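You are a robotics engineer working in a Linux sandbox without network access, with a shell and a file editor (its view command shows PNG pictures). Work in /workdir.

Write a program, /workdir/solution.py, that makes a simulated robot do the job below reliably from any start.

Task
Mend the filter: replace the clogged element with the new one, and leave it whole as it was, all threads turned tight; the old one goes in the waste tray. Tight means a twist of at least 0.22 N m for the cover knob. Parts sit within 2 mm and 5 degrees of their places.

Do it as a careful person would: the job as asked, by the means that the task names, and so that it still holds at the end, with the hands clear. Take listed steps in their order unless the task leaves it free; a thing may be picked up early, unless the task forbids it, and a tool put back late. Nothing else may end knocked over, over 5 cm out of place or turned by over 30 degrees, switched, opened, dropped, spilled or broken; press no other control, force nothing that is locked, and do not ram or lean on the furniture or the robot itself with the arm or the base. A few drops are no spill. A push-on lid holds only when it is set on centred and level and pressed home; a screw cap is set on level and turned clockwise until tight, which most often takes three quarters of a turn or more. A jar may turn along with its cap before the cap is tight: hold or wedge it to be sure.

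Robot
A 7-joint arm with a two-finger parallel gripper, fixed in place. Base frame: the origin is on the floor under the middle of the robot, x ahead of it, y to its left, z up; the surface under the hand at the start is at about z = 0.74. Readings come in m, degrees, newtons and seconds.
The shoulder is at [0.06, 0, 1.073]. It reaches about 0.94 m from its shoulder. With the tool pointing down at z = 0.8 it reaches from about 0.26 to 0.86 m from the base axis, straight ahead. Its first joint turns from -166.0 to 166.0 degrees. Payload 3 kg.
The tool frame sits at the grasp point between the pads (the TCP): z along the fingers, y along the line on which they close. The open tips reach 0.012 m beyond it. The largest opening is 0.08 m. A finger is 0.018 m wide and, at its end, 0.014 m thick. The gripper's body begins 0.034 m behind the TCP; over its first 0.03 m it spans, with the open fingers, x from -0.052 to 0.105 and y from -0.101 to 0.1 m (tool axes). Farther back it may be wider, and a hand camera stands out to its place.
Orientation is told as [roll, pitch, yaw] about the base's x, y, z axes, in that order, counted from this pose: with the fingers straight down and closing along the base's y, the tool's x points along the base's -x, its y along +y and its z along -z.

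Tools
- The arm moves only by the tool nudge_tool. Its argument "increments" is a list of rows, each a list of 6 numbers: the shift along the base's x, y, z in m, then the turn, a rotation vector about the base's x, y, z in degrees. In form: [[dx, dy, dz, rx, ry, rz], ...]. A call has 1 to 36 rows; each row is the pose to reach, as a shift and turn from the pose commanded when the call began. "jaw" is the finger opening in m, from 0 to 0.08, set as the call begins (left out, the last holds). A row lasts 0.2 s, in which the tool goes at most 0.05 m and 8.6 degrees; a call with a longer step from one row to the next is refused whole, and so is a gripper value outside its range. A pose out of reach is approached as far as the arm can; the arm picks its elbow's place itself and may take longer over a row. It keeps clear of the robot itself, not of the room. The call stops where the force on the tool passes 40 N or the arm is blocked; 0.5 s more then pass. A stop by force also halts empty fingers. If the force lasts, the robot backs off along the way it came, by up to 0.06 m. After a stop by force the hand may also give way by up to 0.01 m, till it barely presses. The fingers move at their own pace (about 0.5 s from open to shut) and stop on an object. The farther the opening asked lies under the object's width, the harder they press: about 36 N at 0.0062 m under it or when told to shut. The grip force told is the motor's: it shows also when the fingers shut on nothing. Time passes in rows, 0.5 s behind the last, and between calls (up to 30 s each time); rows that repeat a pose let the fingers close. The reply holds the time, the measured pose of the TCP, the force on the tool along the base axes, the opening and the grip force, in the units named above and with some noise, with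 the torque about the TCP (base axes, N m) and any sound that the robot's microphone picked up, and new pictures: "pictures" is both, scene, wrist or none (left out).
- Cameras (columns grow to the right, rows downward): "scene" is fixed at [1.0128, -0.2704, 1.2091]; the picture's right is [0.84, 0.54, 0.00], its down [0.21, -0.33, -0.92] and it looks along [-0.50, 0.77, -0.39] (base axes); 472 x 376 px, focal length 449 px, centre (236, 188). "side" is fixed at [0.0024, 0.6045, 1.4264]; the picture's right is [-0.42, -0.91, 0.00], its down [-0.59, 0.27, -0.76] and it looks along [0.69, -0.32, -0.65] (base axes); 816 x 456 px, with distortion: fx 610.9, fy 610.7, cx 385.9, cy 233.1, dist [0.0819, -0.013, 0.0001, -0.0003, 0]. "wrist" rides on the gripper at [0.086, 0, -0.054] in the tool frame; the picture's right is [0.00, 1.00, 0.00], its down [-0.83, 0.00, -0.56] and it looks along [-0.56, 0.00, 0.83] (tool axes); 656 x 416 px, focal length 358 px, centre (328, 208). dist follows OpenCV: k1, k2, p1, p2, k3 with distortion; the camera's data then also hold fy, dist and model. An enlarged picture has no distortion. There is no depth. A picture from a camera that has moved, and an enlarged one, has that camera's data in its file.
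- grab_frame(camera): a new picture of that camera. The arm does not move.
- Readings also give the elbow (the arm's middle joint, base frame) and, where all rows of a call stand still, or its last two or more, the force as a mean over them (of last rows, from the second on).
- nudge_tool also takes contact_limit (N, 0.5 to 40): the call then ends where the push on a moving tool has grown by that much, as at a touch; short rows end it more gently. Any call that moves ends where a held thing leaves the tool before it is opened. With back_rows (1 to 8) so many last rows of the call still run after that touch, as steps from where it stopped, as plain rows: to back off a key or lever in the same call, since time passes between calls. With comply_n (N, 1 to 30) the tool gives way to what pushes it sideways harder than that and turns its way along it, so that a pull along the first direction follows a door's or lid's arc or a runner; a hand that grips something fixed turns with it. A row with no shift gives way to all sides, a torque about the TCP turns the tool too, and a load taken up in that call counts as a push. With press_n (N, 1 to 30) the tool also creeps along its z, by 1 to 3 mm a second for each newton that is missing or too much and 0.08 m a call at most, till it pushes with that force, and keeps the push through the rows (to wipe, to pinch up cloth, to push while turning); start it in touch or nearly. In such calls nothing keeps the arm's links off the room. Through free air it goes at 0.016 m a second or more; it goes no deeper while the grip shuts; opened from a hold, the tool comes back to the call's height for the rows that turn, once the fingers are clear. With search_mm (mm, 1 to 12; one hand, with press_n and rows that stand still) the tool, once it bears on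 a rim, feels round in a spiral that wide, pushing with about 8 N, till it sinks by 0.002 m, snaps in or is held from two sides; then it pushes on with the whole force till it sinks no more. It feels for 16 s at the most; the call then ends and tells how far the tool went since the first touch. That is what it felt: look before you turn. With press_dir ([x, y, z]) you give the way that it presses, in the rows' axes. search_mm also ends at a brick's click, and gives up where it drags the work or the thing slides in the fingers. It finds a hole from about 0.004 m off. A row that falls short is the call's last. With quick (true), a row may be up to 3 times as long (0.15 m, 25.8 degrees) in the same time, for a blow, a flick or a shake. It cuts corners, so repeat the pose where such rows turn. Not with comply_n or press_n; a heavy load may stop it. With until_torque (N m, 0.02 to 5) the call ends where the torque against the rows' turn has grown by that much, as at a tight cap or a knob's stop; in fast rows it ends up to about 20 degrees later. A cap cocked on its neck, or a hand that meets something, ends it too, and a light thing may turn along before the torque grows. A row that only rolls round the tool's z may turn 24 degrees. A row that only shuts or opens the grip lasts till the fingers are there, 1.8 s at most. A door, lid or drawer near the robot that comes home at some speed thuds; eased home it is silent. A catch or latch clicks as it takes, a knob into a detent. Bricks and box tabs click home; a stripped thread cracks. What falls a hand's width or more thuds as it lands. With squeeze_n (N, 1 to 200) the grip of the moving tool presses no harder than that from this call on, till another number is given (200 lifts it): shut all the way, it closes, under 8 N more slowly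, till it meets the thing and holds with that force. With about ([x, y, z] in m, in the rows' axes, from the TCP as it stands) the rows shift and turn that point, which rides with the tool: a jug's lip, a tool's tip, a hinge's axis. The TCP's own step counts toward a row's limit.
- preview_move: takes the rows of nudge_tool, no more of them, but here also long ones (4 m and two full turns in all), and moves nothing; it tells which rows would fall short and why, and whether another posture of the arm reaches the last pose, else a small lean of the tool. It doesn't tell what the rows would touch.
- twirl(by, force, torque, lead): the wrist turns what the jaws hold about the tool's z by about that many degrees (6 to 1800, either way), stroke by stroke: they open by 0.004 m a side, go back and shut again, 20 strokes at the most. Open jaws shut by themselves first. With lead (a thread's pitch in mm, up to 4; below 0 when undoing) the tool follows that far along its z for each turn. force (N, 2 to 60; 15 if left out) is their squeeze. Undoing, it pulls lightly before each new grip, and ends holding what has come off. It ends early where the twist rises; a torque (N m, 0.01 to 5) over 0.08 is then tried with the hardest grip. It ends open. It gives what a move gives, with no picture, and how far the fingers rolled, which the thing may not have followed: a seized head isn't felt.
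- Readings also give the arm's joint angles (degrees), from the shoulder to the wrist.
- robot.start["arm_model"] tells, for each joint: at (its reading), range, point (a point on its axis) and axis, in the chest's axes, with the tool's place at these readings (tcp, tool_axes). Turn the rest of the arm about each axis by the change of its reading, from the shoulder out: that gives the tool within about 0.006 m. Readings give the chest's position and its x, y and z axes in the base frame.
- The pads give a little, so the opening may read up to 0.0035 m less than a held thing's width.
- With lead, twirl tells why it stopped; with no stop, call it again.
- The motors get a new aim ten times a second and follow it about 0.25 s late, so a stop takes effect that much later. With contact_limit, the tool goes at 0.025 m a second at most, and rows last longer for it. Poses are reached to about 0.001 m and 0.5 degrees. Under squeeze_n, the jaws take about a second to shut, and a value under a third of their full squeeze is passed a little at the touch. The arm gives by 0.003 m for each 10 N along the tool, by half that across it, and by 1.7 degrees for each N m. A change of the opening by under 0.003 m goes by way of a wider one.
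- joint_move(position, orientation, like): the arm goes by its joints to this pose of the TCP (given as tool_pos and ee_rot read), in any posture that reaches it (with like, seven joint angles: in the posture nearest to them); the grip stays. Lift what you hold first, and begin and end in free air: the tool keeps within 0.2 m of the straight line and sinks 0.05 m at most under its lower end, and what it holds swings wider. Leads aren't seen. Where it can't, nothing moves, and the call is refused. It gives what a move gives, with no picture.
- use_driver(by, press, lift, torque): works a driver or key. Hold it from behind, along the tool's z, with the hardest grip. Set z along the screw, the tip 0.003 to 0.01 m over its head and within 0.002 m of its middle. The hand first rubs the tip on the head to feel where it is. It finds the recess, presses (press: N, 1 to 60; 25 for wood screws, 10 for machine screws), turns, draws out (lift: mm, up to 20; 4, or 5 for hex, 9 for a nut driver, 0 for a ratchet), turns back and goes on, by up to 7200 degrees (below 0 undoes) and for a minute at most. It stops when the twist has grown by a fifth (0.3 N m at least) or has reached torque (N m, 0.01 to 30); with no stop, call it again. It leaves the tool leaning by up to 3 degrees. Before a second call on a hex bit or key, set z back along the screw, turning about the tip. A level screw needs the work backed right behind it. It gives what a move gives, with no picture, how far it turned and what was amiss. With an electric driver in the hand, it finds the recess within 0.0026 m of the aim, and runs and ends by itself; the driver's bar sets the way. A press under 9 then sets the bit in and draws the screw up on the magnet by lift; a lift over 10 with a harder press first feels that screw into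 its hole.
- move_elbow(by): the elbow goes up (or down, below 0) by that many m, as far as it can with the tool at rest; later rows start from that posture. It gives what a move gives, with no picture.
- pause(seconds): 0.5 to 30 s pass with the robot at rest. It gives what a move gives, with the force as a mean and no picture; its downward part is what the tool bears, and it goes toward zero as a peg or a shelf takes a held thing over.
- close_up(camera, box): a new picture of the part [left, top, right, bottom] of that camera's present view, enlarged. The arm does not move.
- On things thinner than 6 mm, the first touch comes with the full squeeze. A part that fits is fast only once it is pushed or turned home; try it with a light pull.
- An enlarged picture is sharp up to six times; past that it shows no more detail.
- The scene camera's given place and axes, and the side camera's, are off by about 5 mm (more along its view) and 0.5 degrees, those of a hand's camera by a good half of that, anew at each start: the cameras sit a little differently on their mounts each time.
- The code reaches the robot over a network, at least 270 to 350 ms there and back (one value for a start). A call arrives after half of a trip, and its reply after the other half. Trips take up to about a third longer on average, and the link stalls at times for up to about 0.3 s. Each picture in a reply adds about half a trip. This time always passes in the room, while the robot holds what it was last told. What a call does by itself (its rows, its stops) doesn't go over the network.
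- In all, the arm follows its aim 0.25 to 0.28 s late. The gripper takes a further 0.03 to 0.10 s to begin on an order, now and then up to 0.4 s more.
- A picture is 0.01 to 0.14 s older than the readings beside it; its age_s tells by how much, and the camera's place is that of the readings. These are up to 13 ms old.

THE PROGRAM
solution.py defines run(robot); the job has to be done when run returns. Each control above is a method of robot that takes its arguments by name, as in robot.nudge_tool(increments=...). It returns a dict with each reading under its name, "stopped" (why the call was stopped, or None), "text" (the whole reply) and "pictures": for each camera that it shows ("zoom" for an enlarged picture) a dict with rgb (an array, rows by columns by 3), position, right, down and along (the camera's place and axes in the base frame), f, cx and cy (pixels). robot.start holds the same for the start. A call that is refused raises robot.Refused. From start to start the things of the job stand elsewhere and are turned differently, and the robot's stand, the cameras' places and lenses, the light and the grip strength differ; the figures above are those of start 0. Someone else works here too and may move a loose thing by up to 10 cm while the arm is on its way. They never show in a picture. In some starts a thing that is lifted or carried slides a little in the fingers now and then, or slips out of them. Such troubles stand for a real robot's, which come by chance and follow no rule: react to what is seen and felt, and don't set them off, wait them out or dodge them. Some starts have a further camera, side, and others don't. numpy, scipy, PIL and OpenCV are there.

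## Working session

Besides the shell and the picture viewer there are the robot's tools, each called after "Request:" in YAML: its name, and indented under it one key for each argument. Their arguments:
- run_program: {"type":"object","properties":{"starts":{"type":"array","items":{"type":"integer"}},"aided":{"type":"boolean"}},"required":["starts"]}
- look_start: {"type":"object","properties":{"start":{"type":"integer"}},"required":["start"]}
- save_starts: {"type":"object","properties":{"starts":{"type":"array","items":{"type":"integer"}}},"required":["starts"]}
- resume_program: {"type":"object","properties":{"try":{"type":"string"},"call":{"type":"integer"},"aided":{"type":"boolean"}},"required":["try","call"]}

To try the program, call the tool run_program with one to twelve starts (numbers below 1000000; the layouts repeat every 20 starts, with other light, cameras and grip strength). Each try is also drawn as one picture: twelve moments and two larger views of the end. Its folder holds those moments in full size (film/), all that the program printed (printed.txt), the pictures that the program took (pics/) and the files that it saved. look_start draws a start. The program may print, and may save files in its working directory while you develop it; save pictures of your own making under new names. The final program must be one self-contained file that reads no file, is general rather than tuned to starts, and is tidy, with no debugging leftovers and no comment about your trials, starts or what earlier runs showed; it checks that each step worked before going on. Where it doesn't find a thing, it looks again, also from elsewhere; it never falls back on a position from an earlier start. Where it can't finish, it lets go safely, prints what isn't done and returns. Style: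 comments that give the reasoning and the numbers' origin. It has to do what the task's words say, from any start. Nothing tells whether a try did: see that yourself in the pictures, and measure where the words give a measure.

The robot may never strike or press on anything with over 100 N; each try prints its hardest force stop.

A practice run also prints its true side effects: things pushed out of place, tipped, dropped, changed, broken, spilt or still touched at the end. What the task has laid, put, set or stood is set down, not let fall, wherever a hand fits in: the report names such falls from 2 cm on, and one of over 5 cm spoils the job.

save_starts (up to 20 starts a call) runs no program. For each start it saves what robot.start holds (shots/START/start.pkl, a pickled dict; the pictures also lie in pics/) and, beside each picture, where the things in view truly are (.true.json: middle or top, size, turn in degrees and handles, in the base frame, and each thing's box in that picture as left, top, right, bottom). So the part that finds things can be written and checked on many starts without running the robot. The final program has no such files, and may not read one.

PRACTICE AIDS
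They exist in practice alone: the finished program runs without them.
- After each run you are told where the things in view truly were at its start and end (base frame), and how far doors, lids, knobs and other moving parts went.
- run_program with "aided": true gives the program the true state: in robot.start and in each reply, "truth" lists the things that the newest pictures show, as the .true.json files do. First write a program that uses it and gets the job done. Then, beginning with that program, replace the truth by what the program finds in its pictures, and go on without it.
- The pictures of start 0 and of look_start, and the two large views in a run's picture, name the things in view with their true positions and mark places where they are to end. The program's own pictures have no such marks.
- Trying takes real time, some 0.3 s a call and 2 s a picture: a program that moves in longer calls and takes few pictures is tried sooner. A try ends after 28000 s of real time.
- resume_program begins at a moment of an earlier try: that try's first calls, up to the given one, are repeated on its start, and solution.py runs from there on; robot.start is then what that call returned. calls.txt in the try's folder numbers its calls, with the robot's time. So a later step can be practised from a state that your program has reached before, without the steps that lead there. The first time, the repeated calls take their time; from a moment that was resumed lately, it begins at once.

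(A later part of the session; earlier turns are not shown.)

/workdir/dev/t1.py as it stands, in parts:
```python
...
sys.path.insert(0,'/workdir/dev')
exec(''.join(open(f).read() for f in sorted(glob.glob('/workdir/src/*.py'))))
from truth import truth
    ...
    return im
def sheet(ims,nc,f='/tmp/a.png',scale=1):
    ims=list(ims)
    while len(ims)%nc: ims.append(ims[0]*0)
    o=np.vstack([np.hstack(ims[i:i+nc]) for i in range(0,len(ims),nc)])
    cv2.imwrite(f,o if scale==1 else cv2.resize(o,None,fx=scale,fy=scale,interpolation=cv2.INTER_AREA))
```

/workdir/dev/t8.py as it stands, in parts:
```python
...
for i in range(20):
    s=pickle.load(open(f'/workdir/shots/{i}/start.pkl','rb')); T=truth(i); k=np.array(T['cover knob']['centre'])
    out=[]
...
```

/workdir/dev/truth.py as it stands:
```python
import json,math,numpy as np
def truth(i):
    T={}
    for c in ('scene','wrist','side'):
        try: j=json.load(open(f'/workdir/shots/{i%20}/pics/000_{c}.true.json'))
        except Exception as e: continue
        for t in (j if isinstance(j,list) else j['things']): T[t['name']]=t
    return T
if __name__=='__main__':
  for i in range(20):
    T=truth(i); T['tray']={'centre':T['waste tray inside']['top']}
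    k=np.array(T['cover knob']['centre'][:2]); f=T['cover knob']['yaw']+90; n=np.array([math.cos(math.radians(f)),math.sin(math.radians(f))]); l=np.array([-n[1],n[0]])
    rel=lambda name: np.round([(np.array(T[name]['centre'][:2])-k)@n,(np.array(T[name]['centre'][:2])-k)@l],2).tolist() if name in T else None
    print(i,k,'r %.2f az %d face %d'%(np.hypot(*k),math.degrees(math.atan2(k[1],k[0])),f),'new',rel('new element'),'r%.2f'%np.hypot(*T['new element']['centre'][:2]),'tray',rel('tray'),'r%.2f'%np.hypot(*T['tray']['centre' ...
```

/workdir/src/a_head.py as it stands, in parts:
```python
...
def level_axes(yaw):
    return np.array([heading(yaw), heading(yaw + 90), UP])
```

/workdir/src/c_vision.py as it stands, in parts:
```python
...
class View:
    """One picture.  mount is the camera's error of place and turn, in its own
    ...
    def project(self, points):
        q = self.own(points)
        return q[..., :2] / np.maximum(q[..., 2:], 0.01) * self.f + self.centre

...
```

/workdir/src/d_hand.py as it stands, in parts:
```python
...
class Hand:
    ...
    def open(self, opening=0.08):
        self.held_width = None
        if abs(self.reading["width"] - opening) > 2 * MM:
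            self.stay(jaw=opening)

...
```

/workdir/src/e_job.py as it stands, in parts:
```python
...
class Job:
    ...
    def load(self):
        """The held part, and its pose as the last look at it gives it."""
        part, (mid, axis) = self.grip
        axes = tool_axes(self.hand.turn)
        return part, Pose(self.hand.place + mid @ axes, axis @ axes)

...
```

```bash
cd /workdir && grep -h "preview short" runs/014_start*/log.txt | cut -c1-270 | sed 's/#[0-9]* //' | awk '{k=$0; gsub(/[0-9.]+/,"",k); if(c[k]++<4) print}' | head -40; for s in 11 15 16 17; do grep "measure_filter (" runs/014_start$s/log.txt; done; cat shots/0/pics/000_scene.true.json | head -60
```

```text
   preview short would fall short: row 3, 4 (row 3: joint 7 at its end (1 is at the shoulder); short by 0.017 m and 103.0 degrees; another posture of the arm reaches the last pose)
   preview short would fall short: row 3, 4 (row 3: joint 7 at its end (1 is at the shoulder); short by 0.017 m and 107.0 degrees; another posture of the arm reaches the last pose)
   preview short would fall short: row 3, 4 (row 3: joint 7 at its end (1 is at the shoulder); short by 0.017 m and 99.0 degrees; another posture of the arm reaches the last pose)
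   preview short would fall short: row 3, 4 (row 3: joint 7 at its end (1 is at the shoulder); short by 0.013 m and 104.0 degrees; another posture of the arm reaches the last pose)
   preview short would fall short: row 2, 3, 4 (row 2: joint 7 at its end (1 is at the shoulder); short by 0.024 m and 123.0 degrees; another posture of the arm reaches the last pose)
   preview short would fall short: row 3, 4 (row 3: joint 2, 7 at its end (1 is at the shoulder); short by 0.024 m and 125.0 degrees; another posture of the arm reaches the last pose)
   preview short would fall short: row 2, 3, 4 (row 2: joint 7 at its end (1 is at the shoulder); short by 0.026 m and 131.0 degrees; another posture of the arm reaches the last pose)
   preview short would fall short: row 4 (row 4: joint 5 at its end (1 is at the shoulder); short by 0.021 m and 0.0 degrees; no clear posture reaches the last pose from here; it does with the tool turned by [6.0, 6.0, 12.0] degrees about the base axes)
   preview short would fall short: row 3, 4 (row 3: joint 2, 7 at its end (1 is at the shoulder); short by 0.019 m and 120.0 degrees; another posture of the arm reaches the last pose)
   preview short would fall short: row 3, 4 (row 3: joint 2, 7 at its end (1 is at the shoulder); short by 0.018 m and 108.0 degrees; another posture of the arm reaches the last pose)
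   preview short would fall short: row 2, 3, 4 (row 2: joint 7 at its end (1 is at the shoulder); short by 0.028 m and 137.0 degrees; another posture of the arm reaches the last pose)
   preview short would fall short: row 3, 4 (row 3: joint 2, 7 at its end (1 is at the shoulder); short by 0.015 m and 90.0 degrees; another posture of the arm reaches the last pose)
   preview short would fall short: row 2, 3, 4 (row 2: joint 7 at its end (1 is at the shoulder); short by 0.024 m and 120.0 degrees; another posture of the arm reaches the last pose)
   preview short would fall short: row 3, 4 (row 3: the arm is stretched; short by 0.004 m and 0.0 degrees; no clear posture reaches the last pose from here; it does with the tool turned by [30.0, 0.0, 0.0] degrees about the base axes)
   preview short would fall short: row 3, 4 (row 3: the arm is stretched; short by 0.003 m and 1.0 degrees; no clear posture reaches the last pose from here; it does with the tool turned by [26.0, -15.0, 0.0] degrees about the base axes)
   preview short would fall short: row 3, 4 (row 3: the arm is stretched; short by 0.004 m and 1.0 degrees; no clear posture reaches the last pose from here; it does with the tool turned by [29.0, -8.0, 0.0] degrees about the base axes)
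   preview short would fall short: row 3, 4 (row 3: the arm is stretched; short by 0.005 m and 2.0 degrees; no clear posture reaches the last pose from here; it does with the tool turned by [29.0, -8.0, 0.0] degrees about the base axes)
   preview short would fall short: row 3, 4 (row 3: the arm is stretched; short by 0.005 m and 2.0 degrees; no clear posture reaches the last pose from here; it does with the tool turned by [26.0, -15.0, 0.0] degrees about the base axes)
   preview short would fall short: row 3, 4 (row 3: the arm is stretched; short by 0.005 m and 3.0 degrees; no clear posture reaches the last pose from here; it does with the tool turned by [30.0, 0.0, 0.0] degrees about the base axes)
   preview short would fall short: row 3, 4 (row 3: the arm is stretched; short by 0.005 m and 3.0 degrees; no clear posture reaches the last pose from here; it does with the tool turned by [30.0, 0.0, 0.0] degrees about the base axes)
   preview short would fall short: row 4 (row 4: the arm is stretched; short by 0.09 m and 0.0 degrees; no clear posture reaches the last pose from here; it does with the tool turned by [8.0, -29.0, 0.0] degrees about the base axes)
   preview short would fall short: row 4 (row 4: the arm is stretched; short by 0.08 m and 0.0 degrees; no clear posture reaches the last pose from here; it does with the tool turned by [15.0, -26.0, 0.0] degrees about the base axes)
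   preview short would fall short: row 3, 4 (row 3: the arm is stretched; short by 0.003 m and 3.0 degrees; no clear posture reaches the last pose from here; it does with the tool turned by [30.0, 0.0, 0.0] degrees about the base axes)
   preview short would fall short: row 4 (row 4: the arm is stretched; short by 0.06 m and 0.0 degrees; no clear posture reaches the last pose from here; it does with the tool turned by [26.0, -15.0, 0.0] degrees about the base axes)
   preview short would fall short: row 4 (row 4: the arm is stretched; short by 0.079 m and 0.0 degrees; no clear posture reaches the last pose from here; it does with the tool turned by [29.0, -8.0, 0.0] degrees about the base axes)
   preview short would fall short: row 3, 4 (row 3: joint 7 at its end (1 is at the shoulder); short by 0.003 m and 8.0 degrees; no clear posture reaches the last pose from here; it does with the tool turned by [26.0, -15.0, 0.0] degrees about the base axes)
   preview short would fall short: row 4 (row 4: the arm is stretched; short by 0.07 m and 0.0 degrees; no clear posture reaches the last pose from here; it does with the tool turned by [30.0, 0.0, 0.0] degrees about the base axes)
   preview short would fall short: row 3, 4 (row 3: joint 7 at its end (1 is at the shoulder); short by 0.003 m and 16.0 degrees; no clear posture reaches the last pose from here; it does with the tool turned by [30.0, 0.0, 0.0] degrees about the base axes)
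   preview short would fall short: row 3, 4 (row 3: joint 7 at its end (1 is at the shoulder); short by 0.004 m and 29.0 degrees; no clear posture reaches the last pose from here; it does with the tool turned by [29.0, -8.0, 0.0] degrees about the base axes)
   preview short would fall short: row 3, 4 (row 3: joint 7 at its end (1 is at the shoulder); short by 0.005 m and 43.0 degrees; no clear posture reaches the last pose from here; it does with the tool turned by [26.0, -15.0, 0.0] degrees about the base axes)
   preview short would fall short: row 4 (row 4: the arm is stretched; short by 0.08 m and 0.0 degrees; no clear posture reaches the last pose from here; it does with the tool turned by [30.0, 0.0, 0.0] degrees about the base axes)
   preview short would fall short: row 3, 4 (row 3: joint 7 at its end (1 is at the shoulder); short by 0.003 m and 8.0 degrees; no clear posture reaches the last pose from here; it does with the tool turned by [26.0, -15.0, 0.0] degrees about the base axes)
   preview short would fall short: row 4 (row 4: the arm is stretched; short by 0.07 m and 0.0 degrees; no clear posture reaches the last pose from here; it does with the tool turned by [30.0, 0.0, 0.0] degrees about the base axes)
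   preview short would fall short: row 3, 4 (row 3: joint 7 at its end (1 is at the shoulder); short by 0.003 m and 16.0 degrees; no clear posture reaches the last pose from here; it does with the tool turned by [30.0, 0.0, 0.0] degrees about the base axes)
   preview short would fall short: row 4 (row 4: the arm is stretched; short by 0.08 m and 0.0 degrees; no clear posture reaches the last pose from here; it does with the tool turned by [30.0, 0.0, 0.0] degrees about the base axes)
< measure_filter (True, [487.7, 417.8, 740.2], [-1.7, 0.9, 1.4], [0.06, -0.19, 0.04], 45.2, [[656.0, 453.0, 740.0], [401.0, 789.0, 740.0]])
< measure_filter (True, [594.1, 453.2, 739.9], [0.2, 0.5, -4.4], [-0.07, 0.12, -0.01], 45.2, [[876.0, 433.0, 740.0], [582.0, 725.0, 740.0]])
< measure_filter (True, [199.7, 639.4, 739.9], [1.5, 2.8, -1.6], [-0.01, -0.11, -0.08], 90.1, [[345.0, 826.0, 740.0], [-62.0, 912.0, 740.0]])
< measure_filter (True, [488.0, 488.4, 739.6], [1.7, 1.0, 0.2], [-0.14, 0.21, -0.07], 44.2, [[832.0, 519.0, 740.0], [581.0, 713.0, 740.0]])
{"time_s": 0.0, "things": [{"name": "new element", "centre": [0.515, 0.569, 0.763], "size": [0.04, 0.04, 0.046], "yaw": -135.0, "tilt": 0, "foot_top_z": [0.74, 0.786], "box": [240, 186, 257, 210]}, {"name": "filter cover", "centre": [0.559, 0.417, 0.794], "size": [0.06, 0.06, 0.048], "yaw": -45.0, "tilt": 0, "foot_top_z": [0.77, 0.818], "box": [214, 203, 243, 233]}, {"name": "cover knob", "centre": [0.559, 0.417, 0.833], "size": [0.036, 0.036, 0.03], "yaw": -45.0, "tilt": 0, "foot_top_z": [0.818, 0.848], "box": [219, 188, 237, 207]}, {"name": "waste tray inside", "top": [0.696, 0.263, 0.744], "size": [0.144, 0.114], "yaw": -63.0}]}
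```

```bash
cd /workdir && sed -n 30,42p runs/014_start16/calls.txt | cut -c1-300; grep -n -B8 -A3 "preview short" runs/014_start16/log.txt | cut -c1-200 | head -40; grep -c "preview short" runs/014_start*/log.txt; ls runs/00[2-8]*; grep -h "joint" runs/00[2-8]*/printed.txt | head -20
```

```text
30 190.7 s twirl
31 235.7 s twirl
32 237.6 s nudge_tool
33 239.4 s nudge_tool
34 239.8 s grab_frame
35 240.7 s preview_move
36 241.1 s preview_move
37 241.4 s preview_move
38 241.8 s preview_move
39 242.2 s preview_move
40 242.6 s preview_move
41 242.9 s preview_move
42 243.3 s preview_move
48-> unscrew #28 wall 39
49-   #29 twirl 0 {'by': -1800, 'force': 30, 'lead': -1.25} 117.1 [200.0, 639.4, 842.1] [0.3, 0.0, -59.6] F [0.0, 0.3, 0.3] w 0.0546  ['fingers rolled: -930.0']
50-   #30 twirl 0 {'by': -1800, 'force': 30, 'lead': -1.25} 190.7 [200.4, 639.7, 845.3] [-0.8, 0.2, -59.6] F [-0.5, 0.0, -0.1] w 0.0546  ['fingers rolled: -900.0']
51-   #31 twirl 0 {'by': -1800, 'force': 30, 'lead': -1.25} 235.7 [200.5, 639.3, 853.2] [0.0, 0.2, -59.3] F [-0.5, 0.5, 0.0] w 0.0357 it has come off its thread and is still held ['fingers rolled: -54
52-   #32 nudge 5 {'jaw': 0, 'squeeze_n': 30} 237.6 [200.5, 639.3, 853.2] [0.0, 0.2, -59.3] F [0.2, 0.2, -0.1] w 0.0357  
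53-< unscrew True
54-   #33 nudge 2 {'contact_limit': 12} 239.4 [199.8, 640.3, 876.5] [0.0, 0.2, -59.3] F [0.9, -0.2, -0.9] w 0.0357  
55-  near 17 knob [198.9, 640.0, 870.4] tilt 1.3@-8 q 0.88 moved [-0.9, -0.3, 0.9] err [-0.1, 0.0, 0.4] tilt 1
56:   #35 preview short would fall short: row 3, 4 (row 3: joint 2, 7 at its end (1 is at the shoulder); short by 0.019 m and 120.0 degrees; another posture of the arm reaches the last pose)
57:   #36 preview short would fall short: row 3, 4 (row 3: joint 7 at its end (1 is at the shoulder); short by 0.02 m and 124.0 degrees; another posture of the arm reaches the last pose)
58:   #37 preview short would fall short: row 3, 4 (row 3: joint 7 at its end (1 is at the shoulder); short by 0.019 m and 116.0 degrees; another posture of the arm reaches the last pose)
59:   #38 preview short would fall short: row 3, 4 (row 3: joint 7 at its end (1 is at the shoulder); short by 0.016 m and 121.0 degrees; another posture of the arm reaches the last pose)
60:   #39 preview short would fall short: row 3, 4 (row 3: joint 7 at its end (1 is at the shoulder); short by 0.016 m and 117.0 degrees; another posture of the arm reaches the last pose)
61:   #40 preview short would fall short: row 3, 4 (row 3: joint 7 at its end (1 is at the shoulder); short by 0.017 m and 124.0 degrees; another posture of the arm reaches the last pose)
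62:   #41 preview short would fall short: row 3, 4 (row 3: joint 7 at its end (1 is at the shoulder); short by 0.021 m and 128.0 degrees; another posture of the arm reaches the last pose)
63:   #42 preview short would fall short: row 3, 4 (row 3: joint 7 at its end (1 is at the shoulder); short by 0.018 m and 112.0 degrees; another posture of the arm reaches the last pose)
64:   #43 preview short would fall short: row 3, 4 (row 3: joint 7 at its end (1 is at the shoulder); short by 0.024 m and 128.0 degrees; another posture of the arm reaches the last pose)
65:   #44 preview short would fall short: row 3, 4 (row 3: joint 7 at its end (1 is at the shoulder); short by 0.02 m and 111.0 degrees; another posture of the arm reaches the last pose)
66:   #45 preview short would fall short: row 3, 4 (row 3: joint 7 at its end (1 is at the shoulder); short by 0.023 m and 120.0 degrees; another posture of the arm reaches the last pose)
67:   #46 preview short would fall short: row 3, 4 (row 3: joint 7 at its end (1 is at the shoulder); short by 0.025 m and 133.0 degrees; another posture of the arm reaches the last pose)
68:   #47 preview short would fall short: row 3, 4 (row 3: joint 2, 7 at its end (1 is at the shoulder); short by 0.018 m and 108.0 degrees; another posture of the arm reaches the last pose)
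69:   #48 preview short would fall short: row 3, 4 (row 3: joint 7 at its end (1 is at the shoulder); short by 0.024 m and 123.0 degrees; another posture of the arm reaches the last pose)
70:   #49 preview short would fall short: row 3, 4 (row 3: joint 7 at its end (1 is at the shoulder); short by 0.022 m and 116.0 degrees; another posture of the arm reaches the last pose)
71:   #50 preview short would fall short: row 2, 3, 4 (row 2: joint 7 at its end (1 is at the shoulder); short by 0.028 m and 137.0 degrees; another posture of the arm reaches the last pose)
72-> set_down [279.9, 504.5, 739.9] 180.1 0.0 #51 wall 242
73-   #52 nudge 19  251.5 [281.4, 504.2, 874.8] [-0.1, 0.1, -179.6] F [0.2, -0.2, -0.9] w 0.0357  
74-  near 18 knob [281.1, 504.0, 868.6] tilt 1.2@-131 q 0.89 moved [-0.6, -1.2, -0.1] err [0.1, -0.0, 0.6] tilt 1
runs/014_start11/log.txt:16
runs/014_start15/log.txt:5
runs/014_start16/log.txt:16
runs/014_start17/log.txt:64
runs/002_start0:
calls.txt
film.png
printed.txt
solution.py

runs/003_start0:
calls.txt
film.png
printed.txt
solution.py

runs/004_start0:
calls.txt
film.png
printed.txt
solution.py

runs/005_start0:
calls.txt
film.png
printed.txt
solution.py

runs/006_start0:
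calls.txt
film.png
printed.txt
solution.py

runs/007_start0:
calls.txt
film.png
printed.txt
solution.py

runs/008_start0:
calls.txt
film.png
printed.txt
solution.py
nudge_tool go [0.559 0.417 0.97 ] 2.1 [0.5595, 0.4165, 0.9685] [0.0, 0.1, 45.0] F [0.9, 0.0, 0.9] T [-0.02, -0.03, -0.02] w 0.0799 0.1 | None ["joints allow a turn about the tool's z of: [130.0, -230.0]"]
nudge_tool go [0.559 0.417 0.97 ] 3.4 [0.5588, 0.4171, 0.9704] [0.0, 0.1, 44.9] F [-0.1, -0.6, -0.7] T [0.01, 0.01, 0.02] w 0.0799 0.0 | None ["joints allow a turn about the tool's z of: [130.0, -230.0]"]
nudge_tool go [0.559 0.417 0.9  ] 4.8 [0.5622, 0.4177, 0.902] [-0.1, -0.1, 45.0] F [0.6, -0.1, -1.2] T [-0.02, 0.01, -0.02] w 0.0799 0.0 | None ["joints allow a turn about the tool's z of: [150.0, -230.0]"]
nudge_tool go [0.559 0.417 0.87 ] 6.5 [0.5579, 0.4175, 0.8709] [-0.1, -0.1, 45.0] F [-0.7, 0.6, -0.5] T [-0.01, 0.01, -0.01] w 0.0597 0.0 | None ["joints allow a turn about the tool's z of: [150.0, -230.0]"]
nudge_tool go [0.559 0.417 0.84 ] 8.3 [0.557, 0.4169, 0.8396] [-0.1, 0.0, 45.0] F [0.2, 0.2, -0.8] T [-0.02, -0.01, -0.03] w 0.0597 0.0 | None ["joints allow a turn about the tool's z of: [150.0, -230.0]"]
nudge_tool still {'jaw': 0, 'squeeze_n': 20, 'pictures': 'both'} 11.5 [0.557, 0.4156, 0.8397] [0.0, -0.1, 44.9] F [1.0, -2.4, 0.7] T [-0.13, -0.13, -0.03] w 0.0357 18.2 | None ['mean force: [0.69, -1.73, 0.0]', "joints allow a turn about the tool's z of: [150.0, -230.0]"]
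joint angles: [8.0, 42.0, 35.6, 102.3, -32.8, 46.8, -165.2]
nudge_tool still {'pictures': 'both'} 37.8 [0.5587, 0.4172, 0.8406] [0.3, -0.4, -134.9] F [0.4, 0.4, -0.1] T [0.03, -0.02, -0.01] w 0.0547 0.2 | None ['mean force: [-0.27, -0.04, -0.09]', "joints allow a turn about the tool's z of: [330.0, -50.0]"]
joint angles: [5.3, 43.0, 38.7, 102.5, -36.5, 47.3, -163.0]
nudge_tool still {'pictures': 'both'} 72.2 [0.5587, 0.4175, 0.8421] [0.7, 0.2, -134.8] F [-0.3, 0.2, 0.5] T [0.04, 0.01, -0.03] w 0.0547 0.2 | None ['mean force: [0.21, -0.17, 0.08]', "joints allow a turn about the tool's z of: [330.0, -50.0]"]
joint angles: [2.9, 43.9, 41.1, 102.9, -37.8, 47.0, -162.7]
nudge_tool still {'pictures': 'both'} 106.7 [0.5588, 0.4173, 0.8432] [-0.3, 0.9, -134.7] F [-1.1, -0.3, 0.7] T [-0.03, 0.0, 0.01] w 0.0547 0.1 | None ['mean force: [-0.02, -0.01, -0.03]', "joints allow a turn about the tool's z of: [330.0, -50.0]"]
nudge_tool still {'pictures': 'wrist'} 170.1 [0.5588, 0.4172, 0.8481] [-0.2, 0.9, -103.6] F [-0.5, 0.4, -0.2] T [-0.06, -0.01, 0.01] w 0.0546 0.1 | None ['mean force: [0.08, 0.18, -0.08]', "joints allow a turn about the tool's z of: [360.0, -20.0]"]
nudge_tool still {'pictures': 'wrist'} 203.1 [0.5588, 0.4179, 0.8547] [-0.4, 0.8, -103.5] F [0.0, -0.1, -0.7] T [0.01, -0.02, 0.01] w 0.0354 22.1 | None ['mean force: [0.18, -0.03, -0.47]', "joints allow a turn about the tool's z of: [360.0, -20.0]"]
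nudge_tool go [0.5588 0.4179 0.8647] 205.3 [0.5577, 0.4175, 0.865] [-0.3, 0.9, -103.5] F [0.7, 0.2, -0.6] T [0.01, 0.03, 0.02] w 0.0354 22.0 | None ["joints allow a turn about the tool's z of: [360.0, -20.0]"]
nudge_tool go [0.5577 0.4175 0.895 ] 207.3 [0.5587, 0.4181, 0.8935] [-0.4, 0.8, -103.5] F [0.1, -0.3, -1.1] T [0.03, -0.01, -0.03] w 0.0354 21.8 | None ["joints allow a turn about the tool's z of: [360.0, -20.0]"]
nudge_tool go [0.559 0.417 0.92 ] 209.3 [0.559, 0.4166, 0.901] [-0.3, 0.8, -73.3] F [-0.8, -0.5, -0.3] T [-0.01, 0.01, 0.0] w 0.0353 22.0 | None ['out of reach, approached as far as the arm can: row 5 (row 5: joint 7 at its end (1 is at the shoulder); short by 0.001 m and 3.0 degrees)', "joints allow a turn about the tool's z of: [330.0, 0.0]"]
nudge_tool still {} 210.6 [0.5589, 0.4166, 0.9003] [-0.4, 0.7, -72.7] F [0.2, -0.5, 0.0] T [-0.01, -0.06, -0.01] w 0.0353 22.2 | None ['mean force: [-0.08, 0.08, -0.24]', "joints allow a turn about the tool's z of: [330.0, 0.0]"]
nudge_tool still {} 211.8 [0.5589, 0.4166, 0.9003] [-0.4, 0.7, -72.7] F [-0.2, 0.0, -0.6] T [-0.04, -0.02, 0.04] w 0.0353 21.9 | None ['mean force: [0.21, 0.19, -0.47]', "joints allow a turn about the tool's z of: [330.0, 0.0]"]
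nudge_tool still {} 213.1 [0.5589, 0.4166, 0.9003] [-0.4, 0.7, -72.7] F [0.4, -0.7, 0.2] T [-0.01, -0.04, 0.01] w 0.0353 22.0 | None ['mean force: [-0.18, -0.06, -0.31]', "joints allow a turn about the tool's z of: [330.0, 0.0]"]
```

```bash
cd /workdir && cat > dev/t11.py <<'EOF'
import sys,pickle; sys.path.insert(0,'dev')
from truth import truth
import glob
exec(''.join(open(f).read() for f in sorted(glob.glob('/workdir/src/*.py'))))
tiles=[]
for i in range(20):
    s=pickle.load(open(f'shots/{i}/start.pkl','rb')); T=truth(i); k=np.array(T['cover knob']['centre']); k[2]=0.74; f=T['cover knob']['yaw']+90
    v=View(s['pictures']['scene'])
    A,L=np.meshgrid(np.arange(0.5,-0.5,-0.004),np.arange(0.62,-0.62,-0.004),indexing='ij')
    P=k+np.stack([A,L,0*A],-1)@level_axes(f); px=v.project(P).astype(np.float32)
    im=cv2.remap(s['pictures']['scene']['rgb'],px[...,0],px[...,1],cv2.INTER_LINEAR).copy()
    for a in (0,-0.2,-0.3): r=int((0.5-a)/0.004); im[r,::4]=(0,255,255)
    for l in (0,0.3,-0.3): r=int((0.62-l)/0.004); im[::4,r]=(0,255,255)
    cv2.putText(im,str(i),(3,15),0,0.5,(255,255,0)); tiles.append(im)
cv2.imwrite('/tmp/a.png',np.vstack([np.hstack(tiles[j:j+5]) for j in range(0,20,5)])[...,::-1])
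EOF
python3 dev/t11.py
```

```text
(no output)
```

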